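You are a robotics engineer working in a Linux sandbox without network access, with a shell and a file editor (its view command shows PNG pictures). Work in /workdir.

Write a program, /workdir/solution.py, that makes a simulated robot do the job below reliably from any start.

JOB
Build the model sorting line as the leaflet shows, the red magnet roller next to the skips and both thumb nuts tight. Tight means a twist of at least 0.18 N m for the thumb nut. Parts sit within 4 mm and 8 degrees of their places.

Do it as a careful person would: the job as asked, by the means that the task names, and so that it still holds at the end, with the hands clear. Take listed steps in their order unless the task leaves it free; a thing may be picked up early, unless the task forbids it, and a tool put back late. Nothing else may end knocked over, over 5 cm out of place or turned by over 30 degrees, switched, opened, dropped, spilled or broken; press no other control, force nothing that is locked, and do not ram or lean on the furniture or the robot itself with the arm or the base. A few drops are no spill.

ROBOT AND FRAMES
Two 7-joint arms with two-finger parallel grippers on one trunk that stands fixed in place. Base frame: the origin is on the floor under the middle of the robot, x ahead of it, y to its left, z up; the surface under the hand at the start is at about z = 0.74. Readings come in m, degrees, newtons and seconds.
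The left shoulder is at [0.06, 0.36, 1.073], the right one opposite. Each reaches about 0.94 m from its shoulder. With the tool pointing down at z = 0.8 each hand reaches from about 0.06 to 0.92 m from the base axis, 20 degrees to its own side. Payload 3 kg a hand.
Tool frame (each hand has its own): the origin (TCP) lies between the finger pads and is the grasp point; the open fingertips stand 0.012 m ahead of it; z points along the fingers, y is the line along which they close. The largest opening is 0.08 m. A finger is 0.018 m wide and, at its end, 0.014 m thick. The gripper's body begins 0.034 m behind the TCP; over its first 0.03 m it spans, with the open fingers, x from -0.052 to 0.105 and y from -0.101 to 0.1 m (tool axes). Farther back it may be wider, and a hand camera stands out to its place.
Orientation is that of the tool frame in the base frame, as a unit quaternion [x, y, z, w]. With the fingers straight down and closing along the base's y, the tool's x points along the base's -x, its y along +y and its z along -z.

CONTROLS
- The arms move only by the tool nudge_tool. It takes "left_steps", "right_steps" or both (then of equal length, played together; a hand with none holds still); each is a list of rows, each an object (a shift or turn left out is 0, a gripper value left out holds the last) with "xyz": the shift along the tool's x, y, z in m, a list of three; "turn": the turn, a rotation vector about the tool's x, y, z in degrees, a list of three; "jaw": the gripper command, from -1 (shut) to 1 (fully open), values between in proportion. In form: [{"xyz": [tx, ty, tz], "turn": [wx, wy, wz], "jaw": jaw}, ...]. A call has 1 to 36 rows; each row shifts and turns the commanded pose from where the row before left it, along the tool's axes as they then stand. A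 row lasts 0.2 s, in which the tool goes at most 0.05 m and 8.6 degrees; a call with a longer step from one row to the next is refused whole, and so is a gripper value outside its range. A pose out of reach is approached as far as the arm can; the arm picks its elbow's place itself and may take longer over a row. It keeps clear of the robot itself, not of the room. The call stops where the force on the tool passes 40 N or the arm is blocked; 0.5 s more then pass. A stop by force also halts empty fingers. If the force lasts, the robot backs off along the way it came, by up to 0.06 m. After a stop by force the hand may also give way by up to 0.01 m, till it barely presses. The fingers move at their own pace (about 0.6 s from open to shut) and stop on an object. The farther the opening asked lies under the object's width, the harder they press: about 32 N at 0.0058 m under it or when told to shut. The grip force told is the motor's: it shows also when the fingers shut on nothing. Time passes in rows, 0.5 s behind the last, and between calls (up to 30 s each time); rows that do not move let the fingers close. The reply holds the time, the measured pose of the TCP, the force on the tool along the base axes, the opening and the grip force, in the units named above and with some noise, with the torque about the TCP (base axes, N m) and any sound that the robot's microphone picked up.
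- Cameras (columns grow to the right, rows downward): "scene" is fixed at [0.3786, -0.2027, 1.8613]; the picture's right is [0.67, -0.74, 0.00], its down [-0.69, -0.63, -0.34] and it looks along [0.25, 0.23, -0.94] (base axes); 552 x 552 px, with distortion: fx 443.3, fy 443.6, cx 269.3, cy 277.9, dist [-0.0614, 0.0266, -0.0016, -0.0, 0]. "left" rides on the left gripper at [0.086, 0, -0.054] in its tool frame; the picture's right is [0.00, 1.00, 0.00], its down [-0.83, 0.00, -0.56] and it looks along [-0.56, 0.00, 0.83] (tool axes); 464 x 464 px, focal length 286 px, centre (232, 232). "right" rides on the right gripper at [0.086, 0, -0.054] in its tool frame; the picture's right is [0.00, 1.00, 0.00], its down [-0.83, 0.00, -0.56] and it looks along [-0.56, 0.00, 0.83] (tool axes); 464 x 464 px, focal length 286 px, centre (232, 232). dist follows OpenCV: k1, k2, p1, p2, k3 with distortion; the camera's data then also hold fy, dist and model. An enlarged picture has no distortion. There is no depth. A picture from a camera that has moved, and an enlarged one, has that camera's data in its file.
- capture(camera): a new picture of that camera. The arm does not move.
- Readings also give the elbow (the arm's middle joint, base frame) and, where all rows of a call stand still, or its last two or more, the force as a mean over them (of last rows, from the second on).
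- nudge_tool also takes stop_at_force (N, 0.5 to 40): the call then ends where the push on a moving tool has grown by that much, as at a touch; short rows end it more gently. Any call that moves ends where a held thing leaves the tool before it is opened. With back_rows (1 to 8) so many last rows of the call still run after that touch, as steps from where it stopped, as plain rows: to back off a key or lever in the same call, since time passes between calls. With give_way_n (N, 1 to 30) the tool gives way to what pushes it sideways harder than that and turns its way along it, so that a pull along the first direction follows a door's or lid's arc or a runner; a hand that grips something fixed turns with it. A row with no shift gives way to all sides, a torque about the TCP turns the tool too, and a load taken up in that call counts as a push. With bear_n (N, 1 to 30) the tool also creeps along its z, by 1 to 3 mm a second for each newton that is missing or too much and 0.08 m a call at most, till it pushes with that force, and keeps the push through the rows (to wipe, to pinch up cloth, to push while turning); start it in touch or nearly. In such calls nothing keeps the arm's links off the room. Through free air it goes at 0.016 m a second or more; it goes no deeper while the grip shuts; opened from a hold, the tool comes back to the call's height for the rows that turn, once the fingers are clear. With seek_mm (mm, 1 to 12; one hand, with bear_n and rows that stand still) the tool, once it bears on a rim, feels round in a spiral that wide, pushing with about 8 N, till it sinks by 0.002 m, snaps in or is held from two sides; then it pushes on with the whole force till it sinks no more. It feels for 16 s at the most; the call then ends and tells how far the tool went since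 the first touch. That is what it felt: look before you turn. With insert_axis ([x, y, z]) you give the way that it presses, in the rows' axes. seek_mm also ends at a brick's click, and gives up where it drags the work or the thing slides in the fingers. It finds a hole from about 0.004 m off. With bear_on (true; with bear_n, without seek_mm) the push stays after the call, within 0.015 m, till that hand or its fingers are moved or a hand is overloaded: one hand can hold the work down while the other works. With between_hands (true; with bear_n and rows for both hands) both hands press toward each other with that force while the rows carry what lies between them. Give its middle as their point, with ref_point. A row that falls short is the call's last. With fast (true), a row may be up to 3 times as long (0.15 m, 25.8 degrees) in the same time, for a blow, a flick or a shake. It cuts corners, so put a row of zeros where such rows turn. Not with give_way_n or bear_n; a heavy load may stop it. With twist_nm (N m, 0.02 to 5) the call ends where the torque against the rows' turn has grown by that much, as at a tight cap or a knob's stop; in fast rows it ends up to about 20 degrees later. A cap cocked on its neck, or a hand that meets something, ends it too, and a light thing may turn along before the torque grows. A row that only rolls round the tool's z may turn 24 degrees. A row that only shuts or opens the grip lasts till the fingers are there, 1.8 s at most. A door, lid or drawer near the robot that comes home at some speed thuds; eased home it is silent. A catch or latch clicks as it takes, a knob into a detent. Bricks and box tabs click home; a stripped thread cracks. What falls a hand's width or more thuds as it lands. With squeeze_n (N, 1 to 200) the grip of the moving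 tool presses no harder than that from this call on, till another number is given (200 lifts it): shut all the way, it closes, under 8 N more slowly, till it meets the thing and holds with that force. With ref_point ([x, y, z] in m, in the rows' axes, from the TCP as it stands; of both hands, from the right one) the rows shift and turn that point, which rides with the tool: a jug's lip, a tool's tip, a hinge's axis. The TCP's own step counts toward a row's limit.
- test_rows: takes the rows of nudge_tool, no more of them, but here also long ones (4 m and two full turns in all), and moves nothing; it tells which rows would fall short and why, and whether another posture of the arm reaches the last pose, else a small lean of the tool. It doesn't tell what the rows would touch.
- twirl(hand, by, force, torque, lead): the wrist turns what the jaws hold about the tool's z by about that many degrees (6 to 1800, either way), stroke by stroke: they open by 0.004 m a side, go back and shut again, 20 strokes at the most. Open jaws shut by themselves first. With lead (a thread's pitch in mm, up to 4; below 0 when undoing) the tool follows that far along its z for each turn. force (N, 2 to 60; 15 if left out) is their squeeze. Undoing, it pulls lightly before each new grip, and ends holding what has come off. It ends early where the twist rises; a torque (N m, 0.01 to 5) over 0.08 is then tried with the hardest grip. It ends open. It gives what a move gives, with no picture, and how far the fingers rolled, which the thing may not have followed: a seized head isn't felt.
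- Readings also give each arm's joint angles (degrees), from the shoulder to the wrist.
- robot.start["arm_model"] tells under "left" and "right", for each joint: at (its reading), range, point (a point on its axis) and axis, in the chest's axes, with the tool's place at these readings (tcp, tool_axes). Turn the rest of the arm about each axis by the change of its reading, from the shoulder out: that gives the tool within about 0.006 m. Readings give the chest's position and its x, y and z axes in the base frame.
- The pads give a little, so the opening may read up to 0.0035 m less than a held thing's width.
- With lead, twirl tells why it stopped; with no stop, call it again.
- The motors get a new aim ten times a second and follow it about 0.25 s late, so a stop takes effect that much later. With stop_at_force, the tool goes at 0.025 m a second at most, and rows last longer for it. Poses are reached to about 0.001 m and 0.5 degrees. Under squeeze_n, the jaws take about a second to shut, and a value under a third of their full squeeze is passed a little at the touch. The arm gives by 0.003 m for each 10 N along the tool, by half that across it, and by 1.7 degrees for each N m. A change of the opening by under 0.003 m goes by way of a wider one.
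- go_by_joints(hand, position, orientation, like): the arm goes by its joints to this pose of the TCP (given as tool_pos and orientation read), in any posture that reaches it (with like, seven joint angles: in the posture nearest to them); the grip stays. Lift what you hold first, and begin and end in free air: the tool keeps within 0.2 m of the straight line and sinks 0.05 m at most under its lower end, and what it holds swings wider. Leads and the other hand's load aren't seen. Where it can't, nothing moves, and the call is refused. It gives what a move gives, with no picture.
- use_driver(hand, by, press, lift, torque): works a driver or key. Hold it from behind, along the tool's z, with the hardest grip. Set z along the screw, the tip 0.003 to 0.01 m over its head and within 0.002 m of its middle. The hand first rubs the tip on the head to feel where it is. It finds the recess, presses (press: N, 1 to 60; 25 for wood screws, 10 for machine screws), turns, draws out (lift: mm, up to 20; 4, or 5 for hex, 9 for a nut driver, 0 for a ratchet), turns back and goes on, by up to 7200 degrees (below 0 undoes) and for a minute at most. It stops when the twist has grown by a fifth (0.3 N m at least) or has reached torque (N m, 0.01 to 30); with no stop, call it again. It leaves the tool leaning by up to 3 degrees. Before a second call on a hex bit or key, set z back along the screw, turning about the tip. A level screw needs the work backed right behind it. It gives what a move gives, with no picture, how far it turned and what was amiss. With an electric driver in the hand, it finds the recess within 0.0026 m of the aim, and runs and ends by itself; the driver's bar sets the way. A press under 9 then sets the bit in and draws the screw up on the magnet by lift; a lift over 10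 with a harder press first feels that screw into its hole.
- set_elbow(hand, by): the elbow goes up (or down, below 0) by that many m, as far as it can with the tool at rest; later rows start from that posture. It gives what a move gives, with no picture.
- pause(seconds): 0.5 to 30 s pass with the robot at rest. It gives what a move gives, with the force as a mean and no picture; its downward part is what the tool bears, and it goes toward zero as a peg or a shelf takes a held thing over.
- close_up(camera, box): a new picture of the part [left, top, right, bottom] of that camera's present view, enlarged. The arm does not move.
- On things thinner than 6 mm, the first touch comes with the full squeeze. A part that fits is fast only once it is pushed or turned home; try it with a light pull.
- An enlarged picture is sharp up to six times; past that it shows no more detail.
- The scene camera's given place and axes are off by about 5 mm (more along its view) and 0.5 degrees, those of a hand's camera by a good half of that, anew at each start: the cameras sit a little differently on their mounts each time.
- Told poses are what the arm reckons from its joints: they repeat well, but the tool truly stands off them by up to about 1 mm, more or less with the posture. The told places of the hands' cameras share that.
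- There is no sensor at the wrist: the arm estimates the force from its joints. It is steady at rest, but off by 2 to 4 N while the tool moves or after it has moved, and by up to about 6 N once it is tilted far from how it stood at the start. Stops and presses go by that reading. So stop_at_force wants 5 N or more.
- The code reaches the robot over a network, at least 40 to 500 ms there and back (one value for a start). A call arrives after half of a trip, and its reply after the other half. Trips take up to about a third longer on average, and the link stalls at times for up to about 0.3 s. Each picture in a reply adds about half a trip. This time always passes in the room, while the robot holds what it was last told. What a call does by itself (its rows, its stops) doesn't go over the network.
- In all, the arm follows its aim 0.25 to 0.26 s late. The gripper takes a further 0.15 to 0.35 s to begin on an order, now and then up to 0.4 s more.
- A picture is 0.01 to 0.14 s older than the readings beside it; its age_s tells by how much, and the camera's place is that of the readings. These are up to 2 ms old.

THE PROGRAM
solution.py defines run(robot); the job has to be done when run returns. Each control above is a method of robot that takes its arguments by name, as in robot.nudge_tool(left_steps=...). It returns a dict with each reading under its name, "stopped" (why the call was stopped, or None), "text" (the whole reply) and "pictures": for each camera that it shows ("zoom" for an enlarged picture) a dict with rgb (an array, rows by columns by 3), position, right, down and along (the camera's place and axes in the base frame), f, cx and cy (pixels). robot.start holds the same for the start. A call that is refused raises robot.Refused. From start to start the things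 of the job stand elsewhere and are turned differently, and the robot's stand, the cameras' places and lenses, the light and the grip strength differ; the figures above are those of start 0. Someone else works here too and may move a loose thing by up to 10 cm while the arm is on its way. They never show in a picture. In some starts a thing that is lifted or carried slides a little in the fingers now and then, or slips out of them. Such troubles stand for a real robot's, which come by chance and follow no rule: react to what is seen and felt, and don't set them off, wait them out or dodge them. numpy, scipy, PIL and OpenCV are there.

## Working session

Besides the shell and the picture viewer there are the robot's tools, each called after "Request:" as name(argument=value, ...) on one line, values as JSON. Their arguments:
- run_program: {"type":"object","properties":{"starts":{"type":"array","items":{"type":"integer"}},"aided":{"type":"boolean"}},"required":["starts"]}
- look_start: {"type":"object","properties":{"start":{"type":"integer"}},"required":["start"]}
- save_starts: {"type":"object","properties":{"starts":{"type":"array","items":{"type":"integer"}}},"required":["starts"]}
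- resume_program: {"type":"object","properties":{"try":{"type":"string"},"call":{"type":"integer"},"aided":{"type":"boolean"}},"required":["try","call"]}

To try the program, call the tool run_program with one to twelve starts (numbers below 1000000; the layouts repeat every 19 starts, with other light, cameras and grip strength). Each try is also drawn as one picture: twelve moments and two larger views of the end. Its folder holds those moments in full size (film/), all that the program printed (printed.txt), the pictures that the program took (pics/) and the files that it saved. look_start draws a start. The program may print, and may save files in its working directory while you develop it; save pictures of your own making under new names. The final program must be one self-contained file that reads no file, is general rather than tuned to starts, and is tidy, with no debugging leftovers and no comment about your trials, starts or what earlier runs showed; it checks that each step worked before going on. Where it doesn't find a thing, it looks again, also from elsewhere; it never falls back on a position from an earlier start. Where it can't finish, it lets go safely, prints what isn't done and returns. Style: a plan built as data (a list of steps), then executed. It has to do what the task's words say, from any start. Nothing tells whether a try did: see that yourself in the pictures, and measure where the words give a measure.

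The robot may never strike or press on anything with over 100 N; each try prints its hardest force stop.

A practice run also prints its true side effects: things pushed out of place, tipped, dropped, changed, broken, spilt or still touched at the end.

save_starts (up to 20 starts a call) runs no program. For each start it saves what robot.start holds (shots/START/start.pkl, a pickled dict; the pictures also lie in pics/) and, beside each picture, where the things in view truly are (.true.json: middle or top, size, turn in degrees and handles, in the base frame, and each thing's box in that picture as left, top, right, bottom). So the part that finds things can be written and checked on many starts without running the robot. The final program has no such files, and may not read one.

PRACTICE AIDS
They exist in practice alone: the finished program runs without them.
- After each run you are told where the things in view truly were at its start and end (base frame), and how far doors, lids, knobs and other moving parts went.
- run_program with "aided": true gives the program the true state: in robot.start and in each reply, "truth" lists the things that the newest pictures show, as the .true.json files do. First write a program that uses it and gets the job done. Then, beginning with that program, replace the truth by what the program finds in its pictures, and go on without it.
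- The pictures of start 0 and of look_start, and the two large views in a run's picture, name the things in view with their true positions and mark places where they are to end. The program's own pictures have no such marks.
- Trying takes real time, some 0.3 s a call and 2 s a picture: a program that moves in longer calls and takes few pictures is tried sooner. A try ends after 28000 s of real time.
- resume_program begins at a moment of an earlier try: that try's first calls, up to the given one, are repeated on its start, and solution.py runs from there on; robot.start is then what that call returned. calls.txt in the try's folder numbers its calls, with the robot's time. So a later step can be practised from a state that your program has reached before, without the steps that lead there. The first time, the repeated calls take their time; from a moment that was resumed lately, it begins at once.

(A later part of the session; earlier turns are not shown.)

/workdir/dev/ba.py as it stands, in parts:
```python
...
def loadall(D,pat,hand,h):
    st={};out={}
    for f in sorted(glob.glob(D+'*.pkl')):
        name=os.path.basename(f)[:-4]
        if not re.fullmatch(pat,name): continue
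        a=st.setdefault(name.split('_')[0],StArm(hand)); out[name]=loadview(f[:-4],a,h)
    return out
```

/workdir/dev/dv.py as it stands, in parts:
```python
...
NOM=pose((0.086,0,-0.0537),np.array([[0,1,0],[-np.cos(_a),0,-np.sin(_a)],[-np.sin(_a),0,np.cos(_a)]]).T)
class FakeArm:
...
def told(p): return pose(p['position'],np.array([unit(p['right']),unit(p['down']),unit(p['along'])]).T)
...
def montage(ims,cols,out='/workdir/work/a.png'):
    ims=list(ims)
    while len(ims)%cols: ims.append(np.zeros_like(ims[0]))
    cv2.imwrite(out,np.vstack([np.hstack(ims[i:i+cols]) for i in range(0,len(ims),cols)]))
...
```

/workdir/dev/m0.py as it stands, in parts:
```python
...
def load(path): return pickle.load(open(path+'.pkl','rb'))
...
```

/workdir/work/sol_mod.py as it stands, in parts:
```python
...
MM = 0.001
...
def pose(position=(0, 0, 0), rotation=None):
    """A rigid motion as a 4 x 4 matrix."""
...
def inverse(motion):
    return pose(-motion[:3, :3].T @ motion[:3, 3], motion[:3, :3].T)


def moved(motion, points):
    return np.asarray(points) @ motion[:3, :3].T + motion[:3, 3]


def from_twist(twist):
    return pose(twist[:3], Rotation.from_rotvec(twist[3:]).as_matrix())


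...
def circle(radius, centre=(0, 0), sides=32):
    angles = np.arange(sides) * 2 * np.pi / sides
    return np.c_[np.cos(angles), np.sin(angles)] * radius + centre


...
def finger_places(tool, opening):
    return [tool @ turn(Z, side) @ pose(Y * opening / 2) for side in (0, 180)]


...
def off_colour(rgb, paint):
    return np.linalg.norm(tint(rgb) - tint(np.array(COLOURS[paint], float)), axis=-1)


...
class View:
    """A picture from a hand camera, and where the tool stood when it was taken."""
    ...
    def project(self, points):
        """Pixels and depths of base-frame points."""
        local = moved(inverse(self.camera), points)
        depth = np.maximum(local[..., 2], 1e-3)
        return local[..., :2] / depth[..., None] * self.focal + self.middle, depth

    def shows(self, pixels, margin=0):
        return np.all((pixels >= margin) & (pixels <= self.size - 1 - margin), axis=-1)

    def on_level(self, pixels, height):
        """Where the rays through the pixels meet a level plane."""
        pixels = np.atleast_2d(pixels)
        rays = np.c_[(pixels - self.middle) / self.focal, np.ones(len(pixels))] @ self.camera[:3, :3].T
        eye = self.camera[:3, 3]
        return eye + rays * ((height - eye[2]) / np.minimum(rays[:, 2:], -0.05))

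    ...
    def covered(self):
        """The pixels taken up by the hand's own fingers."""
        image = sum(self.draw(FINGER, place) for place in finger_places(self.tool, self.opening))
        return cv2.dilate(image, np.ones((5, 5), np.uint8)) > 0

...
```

View /workdir/work/a.png

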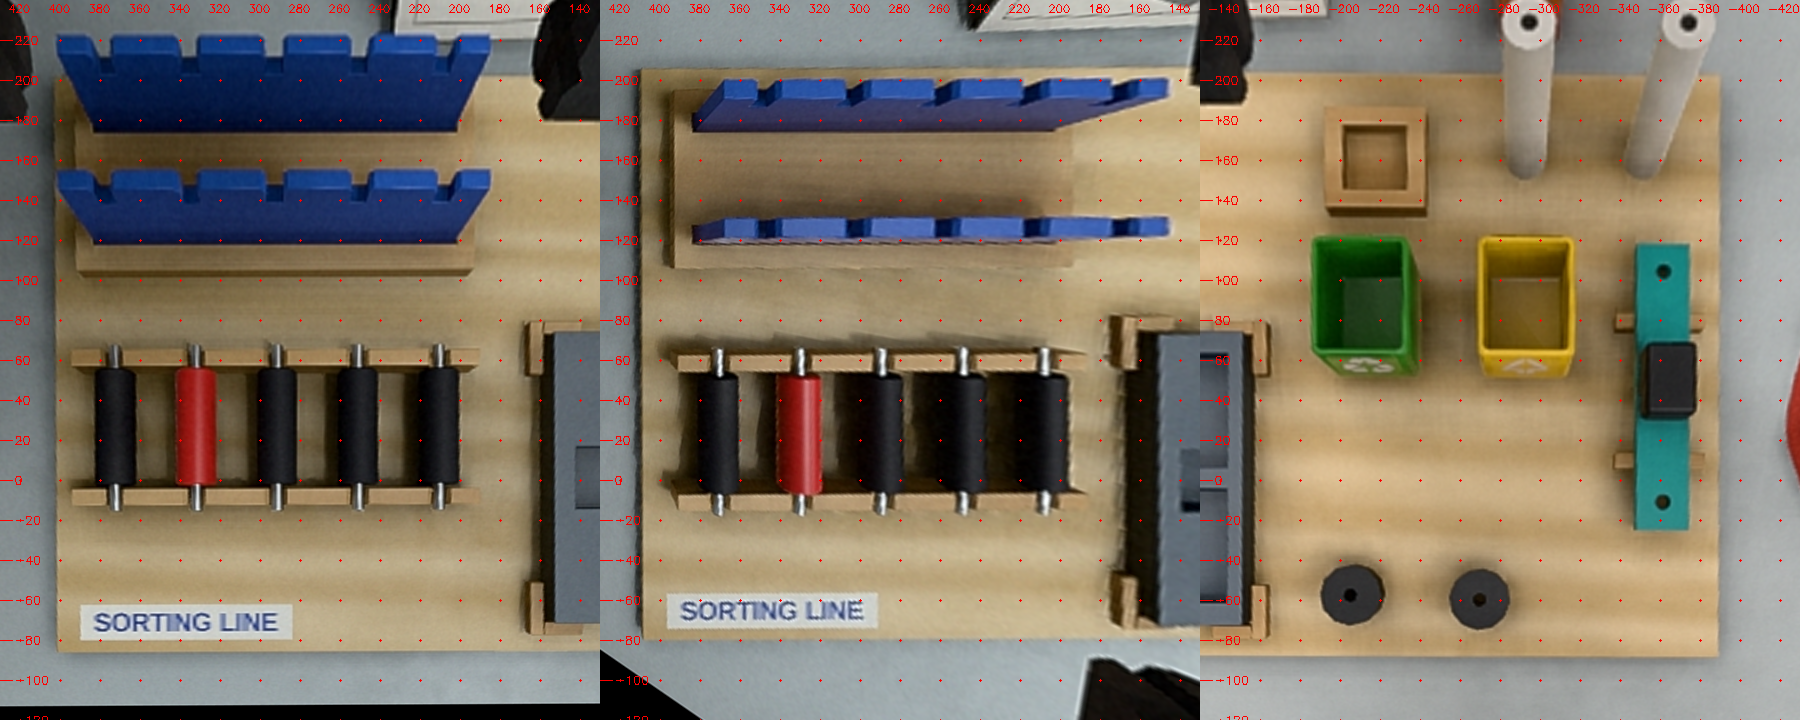

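View /workdir/work/b.png

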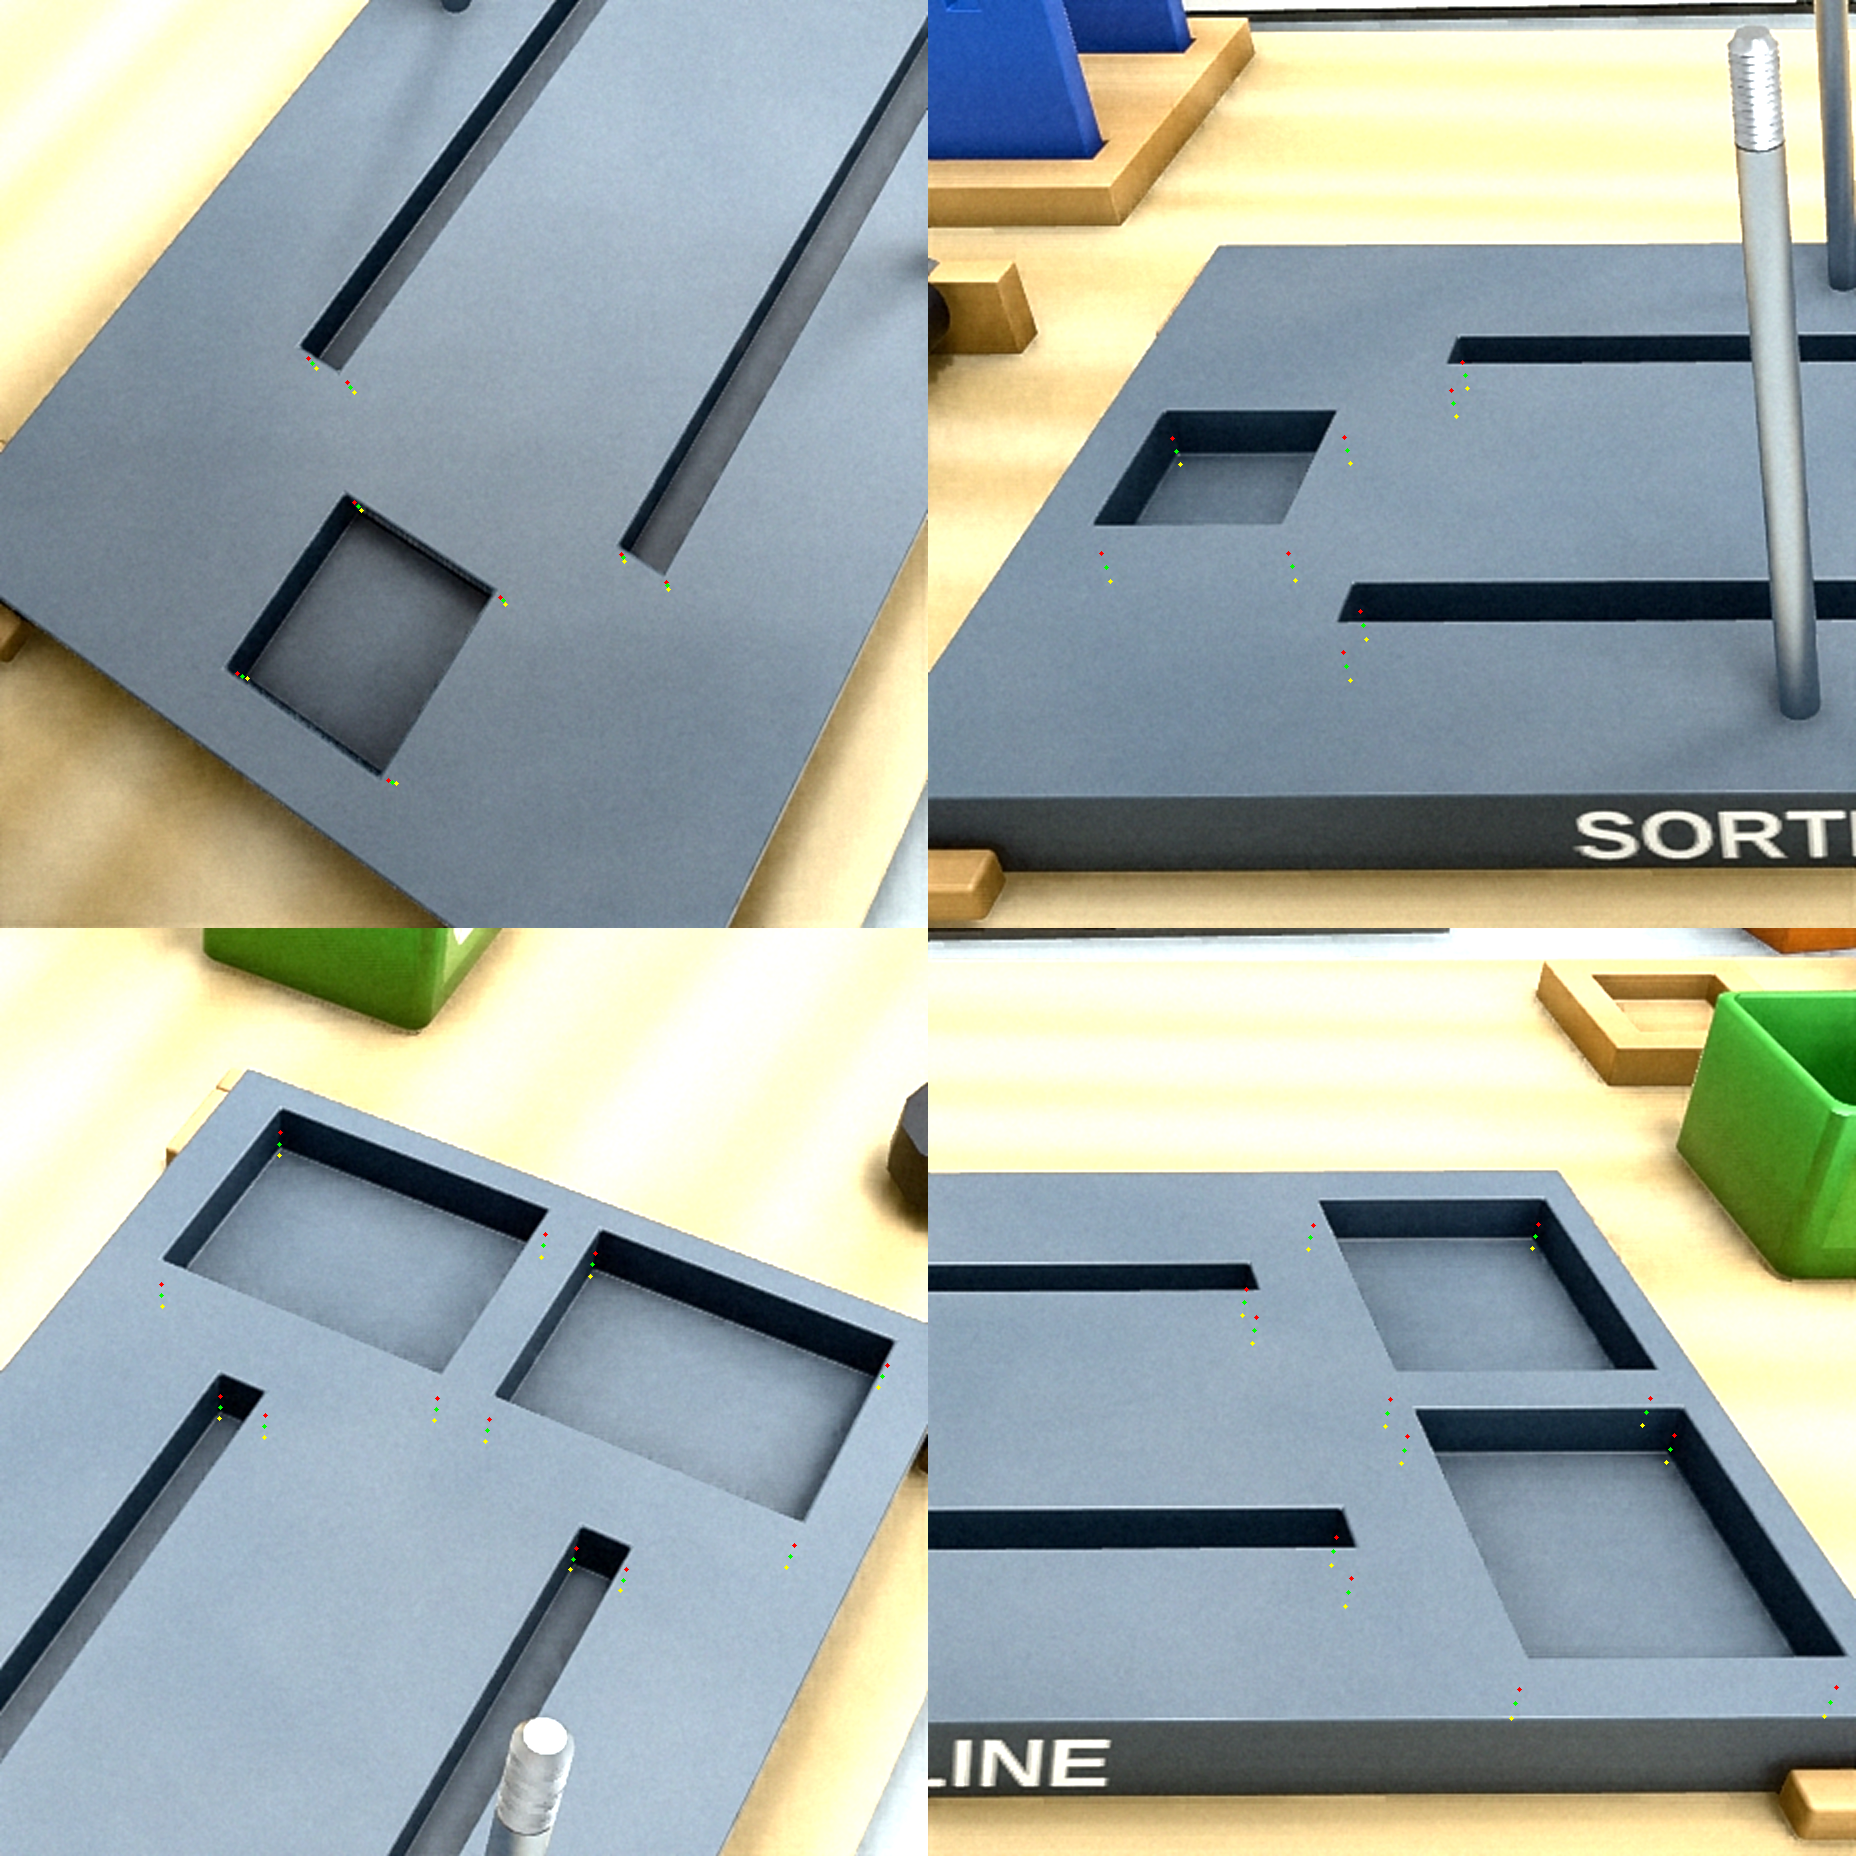

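```bash
cd /workdir; python3 - <<'E'
import json,glob,numpy as np,pickle
allt={}
for n in range(19):
    T={}
    for f in glob.glob(f'shots/{n}/pics/*.true.json'):
        d=json.load(open(f)); d=d if isinstance(d,list) else d['things']
        for t in d: T[(t['name'],tuple(t['centre']))]=t
    T=list(T.values())
    b=[np.array(t['centre'][:2]) for t in T if 'base' in t['name']] or [np.array(t['centre'][:2])-[.025,.332] for t in T if 'magnet' in t['name']] or [np.max([t['centre'][:2] for t in T if 'pillar' in t['name']],0)-[.165,-.293]]
    allt[n]=(b[0],T); print(n,b[0].round(3),len(T),end=' | ')
pickle.dump(allt,open('work/layouts.pkl','wb'))
s=pickle.load(open('shots/0/start.pkl','rb')); print(); print(s['arm_model']['right']); print({k:v for k,v in s['pictures']['right'].items() if k!='rgb'})
E
cd dev; cat > ba5.py <<'E'
from ba import *
import sol_mod
D='/workdir/runs/006_start5/'
h=FakeArm();h.mount=NOM@from_twist(np.r_[.4e-3,1.16e-3,-1.58e-3,np.radians([-.01,-.03,.09])]);V=loadall(D,r'f\d_\S+',h,'left')
ims=[]
for n,v in V.items():
    im=cv2.resize(v.rgb[:,:,::-1],None,fx=1.3,fy=1.3,interpolation=cv2.INTER_CUBIC)
    im=(255*(im/255.)**.55).astype(np.uint8)
    for f in finger_places(v.tool,v.opening):
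        for p in itertools.product((-9,9),(0,9.3),(-5,12)):
            u=v.project(moved(f,np.array(p)*MM))[0]; cv2.circle(im,(int((u[0]+.5)*1.3),int((u[1]+.5)*1.3)),3,(0,0,255),-1)
    print(n,v.opening,v.focal)
    ims.append(im[::-1,::-1])
montage(ims,3)
E
python3 ba5.py
```

```text
0 [0.6   0.033] 16 | 1 [0.6   0.083] 16 | 2 [ 0.65  -0.018] 16 | 3 [0.6   0.032] 16 | 4 [ 0.65  -0.017] 16 | 5 [ 0.6   -0.018] 16 | 6 [ 0.6   -0.067] 16 | 7 [0.6   0.033] 16 | 8 [0.6   0.033] 16 | 9 [0.65  0.033] 16 | 10 [0.6   0.033] 16 | 11 [ 0.7   -0.067] 16 | 12 [0.6   0.082] 16 | 13 [ 0.65  -0.067] 16 | 14 [0.6   0.033] 16 | 15 [0.6   0.082] 16 | 16 [0.65  0.083] 16 | 17 [ 0.65  -0.067] 16 | 18 [ 0.6   -0.067] 16 | 
{'at': [24.6, 3.77, 4.88, 125.95, -0.41, 50.33, 29.7], 'range': [[-164.0, 164.0], [-99.0, 99.0], [-164.0, 164.0], [6.0, 174.0], [-164.0, 164.0], [-33.0, 179.0], [-209.0, 119.0]], 'point': [[0.06, -0.36, 0.0], [0.06, -0.36, 0.0], [0.0789, -0.3514, 0.3153], [0.1505, -0.3108, 0.3099], [0.4531, -0.1387, 0.1281], [0.4531, -0.1387, 0.1281], [0.5295, -0.0951, 0.0211]], 'axis': [[0.0, 0.0, 1.0], [-0.4163, 0.9092, 0.0], [0.0597, 0.0273, 0.9978], [-0.4919, 0.8706, 0.0056], [0.6681, 0.3816, -0.6388], [-0.4959, 0.8684, 0.0], [-0.0004, -0.0002, -1.0]], 'slides': [False, False, False, False, False, False, False], 'tcp': [0.5295, -0.0951, -0.0789], 'tool_axes': [[-1.0, -0.0005, 0.0004], [-0.0005, 1.0, -0.0002], [-0.0004, -0.0002, -1.0]]}
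{'position': array([ 0.4445, -0.0937,  1.0478]), 'right': array([ 5.e-04,  1.e+00, -6.e-04]), 'down': array([ 8.268e-01, -1.000e-04,  5.624e-01]), 'along': array([ 5.624e-01, -8.000e-04, -8.269e-01]), 'f': 286.1, 'cx': 232.0, 'cy': 232.0, 'age_s': 0.036}
f0_-1 0.08 1097.2
f0_1 0.08 1097.2
f1_-1 0.04 1097.2
f1_1 0.04 1097.2
f2_-1 0.0199 1106.4
f2_1 0.0199 1106.4
```

View /workdir/work/a.png

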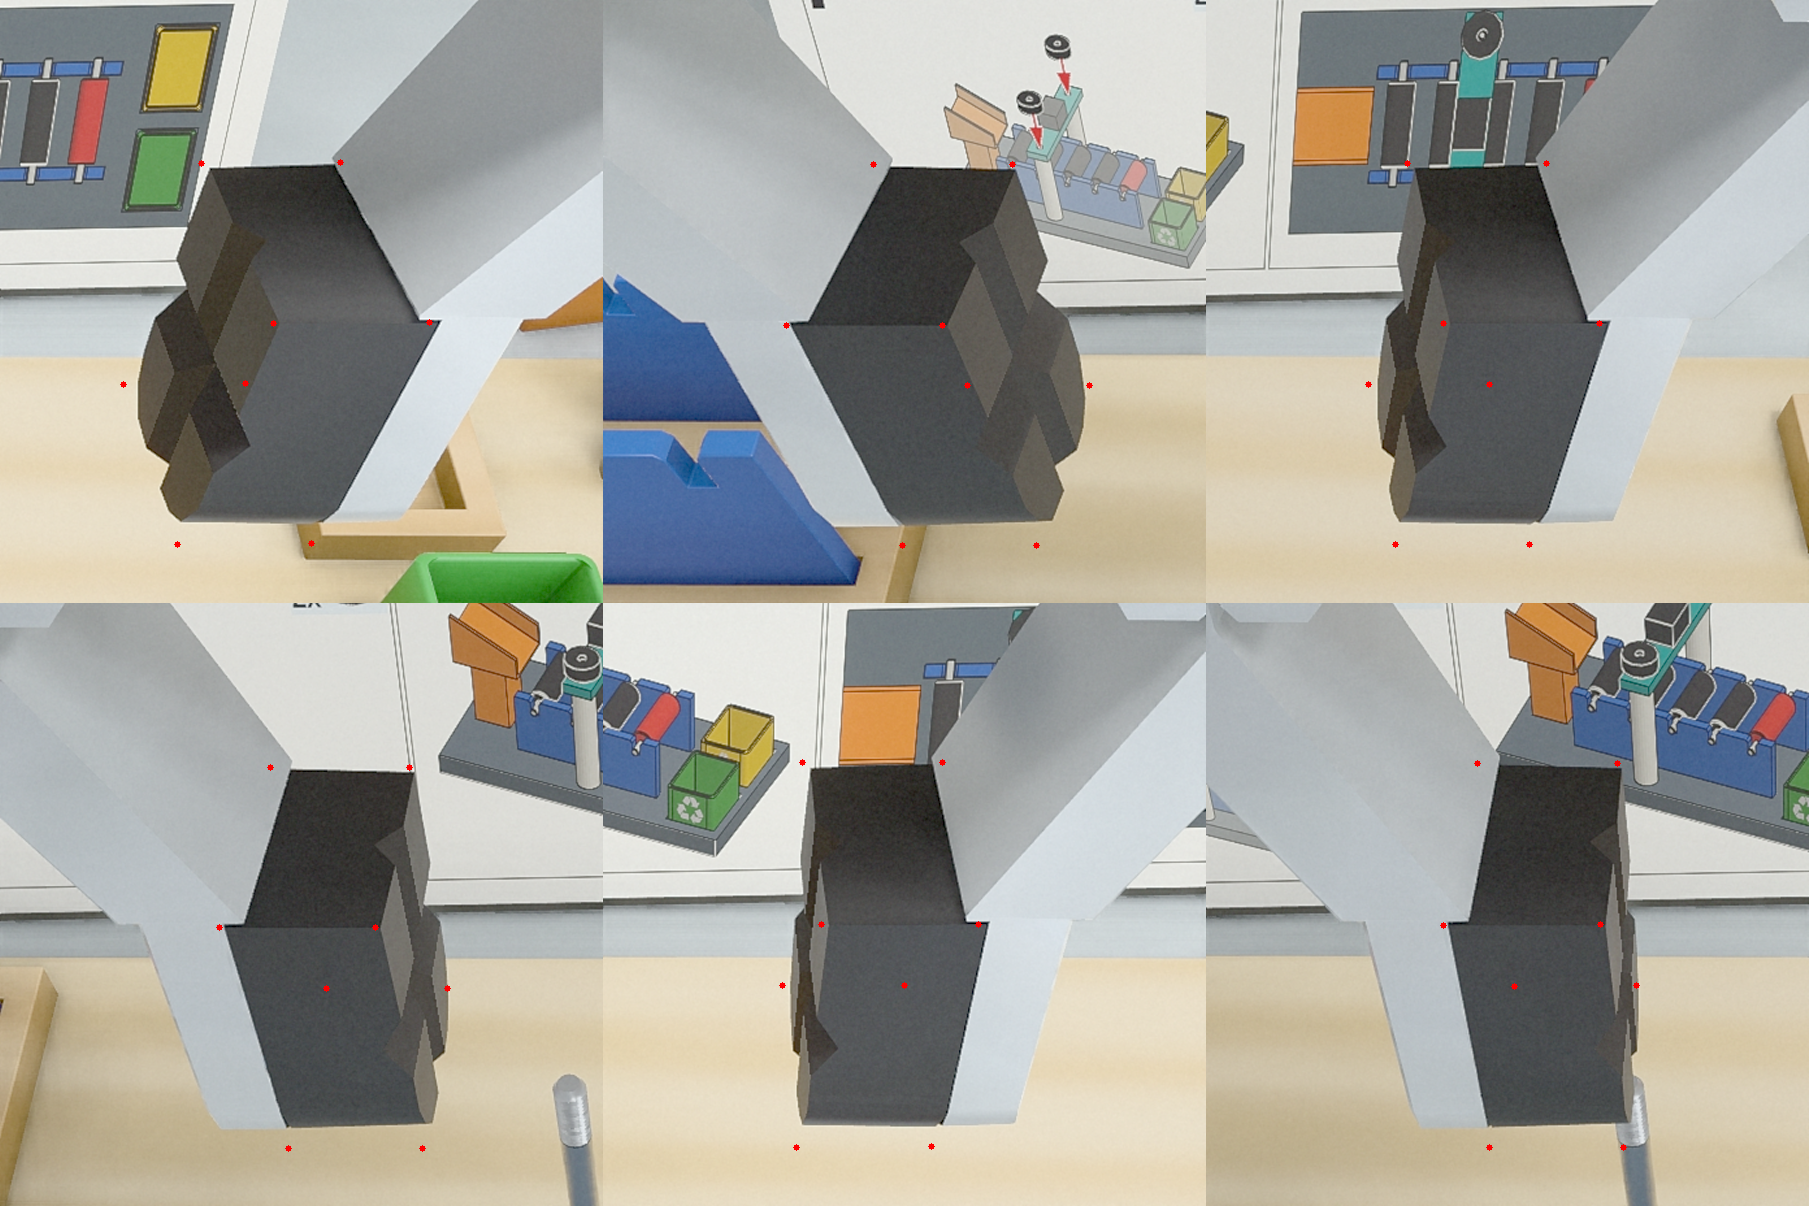

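```bash
cd /workdir/dev; cat > col.py <<'E'
from ba import *
L=pickle.load(open('/workdir/work/layouts.pkl','rb'))
for n in range(19):
    s=pickle.load(open(f'/workdir/shots/{n}/start.pkl','rb')); b,T=L[n]; B=pose((*b,0.763))
    out=f'{n:2d}'
    for h in ('right',):
        a=FakeArm(); p=s['pictures'][h]; a.tool=told(p)@inverse(NOM); v=View(p,a)
        uv=np.stack(np.meshgrid(np.arange(464),np.arange(464)),-1).reshape(-1,2)
        g=(v.on_level(uv,0.745)[:,:2]-b)*1e3; c=v.smooth.reshape(-1,3); free=~v.covered.reshape(-1)
        board=(g[:,0]>-85)&(g[:,0]<200)&(abs(g[:,1])<385)&~((abs(g[:,0])<85)&(abs(g[:,1])<170))&free
        table=(g[:,0]<-100)|((g[:,1]<-405)&(g[:,0]<250)); table&=free&(off_colour(c,'white')<0.08)
        base=(abs(g[:,0])<60)&(abs(g[:,1])<140)&free
        f=lambda m:np.median(c[m],0) if m.sum()>50 else np.full(3,np.nan)
        r=lambda x:f'{x[1]:4.0f} {x[0]/x[1]:.2f} {x[2]/x[1]:.2f}'
        out+=f' wood {r(f(board))} | table {r(f(table))} | base {r(f(base))}'
        for t in T:
            if t['name'] in('pillar','thumb nut'):
                u=v.project(np.array(t['centre'])+[0,0,.01 if t['name']=='pillar' else 0])[0]
                if v.shows(u,4) and not v.covered[int(u[1]),int(u[0])]: out+=f" | {t['name'][:3]} {r(v.smooth[int(u[1]),int(u[0])+(4 if t['name']!='pillar' else 0)])}"
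    print(out)
E
python3 col.py
```

```text
 0 wood  135 1.17 0.71 | table  123 0.95 1.01 | base   64 0.88 1.11 | thu   28 1.04 1.01 | thu   34 0.94 1.08
 1 wood  161 1.23 0.70 | table  173 0.99 0.97 | base   90 0.93 1.05 | pil  187 1.09 0.88 | thu   43 1.09 0.92 | thu   38 1.11 0.90
 2 wood  142 1.23 0.69 | table  149 1.00 0.99 | base   75 0.95 1.09 | pil  141 1.11 0.88 | pil  138 1.10 0.90 | thu   45 1.14 0.95 | thu   27 1.25 0.84
 3 wood  157 1.18 0.69 | table  157 0.97 0.97 | base   93 0.90 1.06 | thu   43 1.02 0.92 | thu   36 1.05 0.84
 4 wood  106 1.22 0.64 | table  122 0.99 0.94 | base   56 0.89 1.05 | pil  117 1.08 0.86 | pil  111 1.10 0.86 | thu   29 1.08 0.91 | thu   27 1.03 0.88
 5 wood  178 1.19 0.72 | table  193 0.98 1.00 | base   95 0.92 1.08 | pil  181 1.07 0.90 | pil  175 1.06 0.91 | thu   59 1.01 1.01 | thu   58 1.02 1.02
 6 wood  152 1.20 0.70 | table  170 0.99 0.98 | base   79 0.93 1.06 | pil  180 1.06 0.91 | pil  182 1.06 0.92 | thu   50 1.04 0.97 | thu   53 1.01 0.98
 7 wood  161 1.23 0.65 | table  153 1.01 0.93 | base   87 0.96 0.99 | pil  164 1.10 0.85 | thu   53 1.10 0.84 | thu   40 1.08 0.83
 8 wood  133 1.23 0.69 | table  147 0.98 0.96 | base   83 0.93 1.04 | thu   42 1.14 0.91 | thu   31 1.17 0.90
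 9 wood  165 1.20 0.69 | table  151 1.00 0.96 | base  nan nan nan
10 wood  166 1.19 0.70 | table  175 0.98 0.98 | base   94 0.93 1.04 | pil  187 1.07 0.89 | thu   44 1.08 0.82 | thu   45 1.07 0.88
11 wood  161 1.24 0.67 | table  164 1.02 0.95 | base   89 0.97 1.03 | thu   52 1.10 0.90 | thu   39 1.05 0.97
12 wood  137 1.22 0.64 | table  107 1.02 0.93 | base  nan nan nan | pil  137 1.09 0.85
13 wood  165 1.15 0.74 | table  162 0.95 1.03 | base   71 0.86 1.16 | pil  103 1.07 0.93 | thu   15 0.89 1.26 | thu   67 0.97 1.07
14 wood  127 1.20 0.64 | table  124 0.97 0.95 | base   58 0.92 1.00 | thu   30 1.14 0.76 | thu   29 1.06 0.81
15 wood  126 1.21 0.70 | table  130 0.99 0.99 | base  nan nan nan | pil  116 1.08 0.90 | thu   26 1.11 0.96
16 wood  133 1.20 0.66 | table  140 0.98 0.94 | base   61 0.88 1.03 | thu   32 0.98 0.84 | thu   24 1.12 0.66
17 wood  157 1.17 0.72 | table  147 0.96 0.99 | base  nan nan nan | pil  163 1.03 0.94 | thu   18 0.84 0.96
18 wood  133 1.29 0.63 | table  160 1.03 0.94 | base   69 0.99 1.00 | pil  125 1.17 0.81 | pil  134 1.18 0.81 | thu   35 1.19 0.85 | thu   36 1.21 0.86
```

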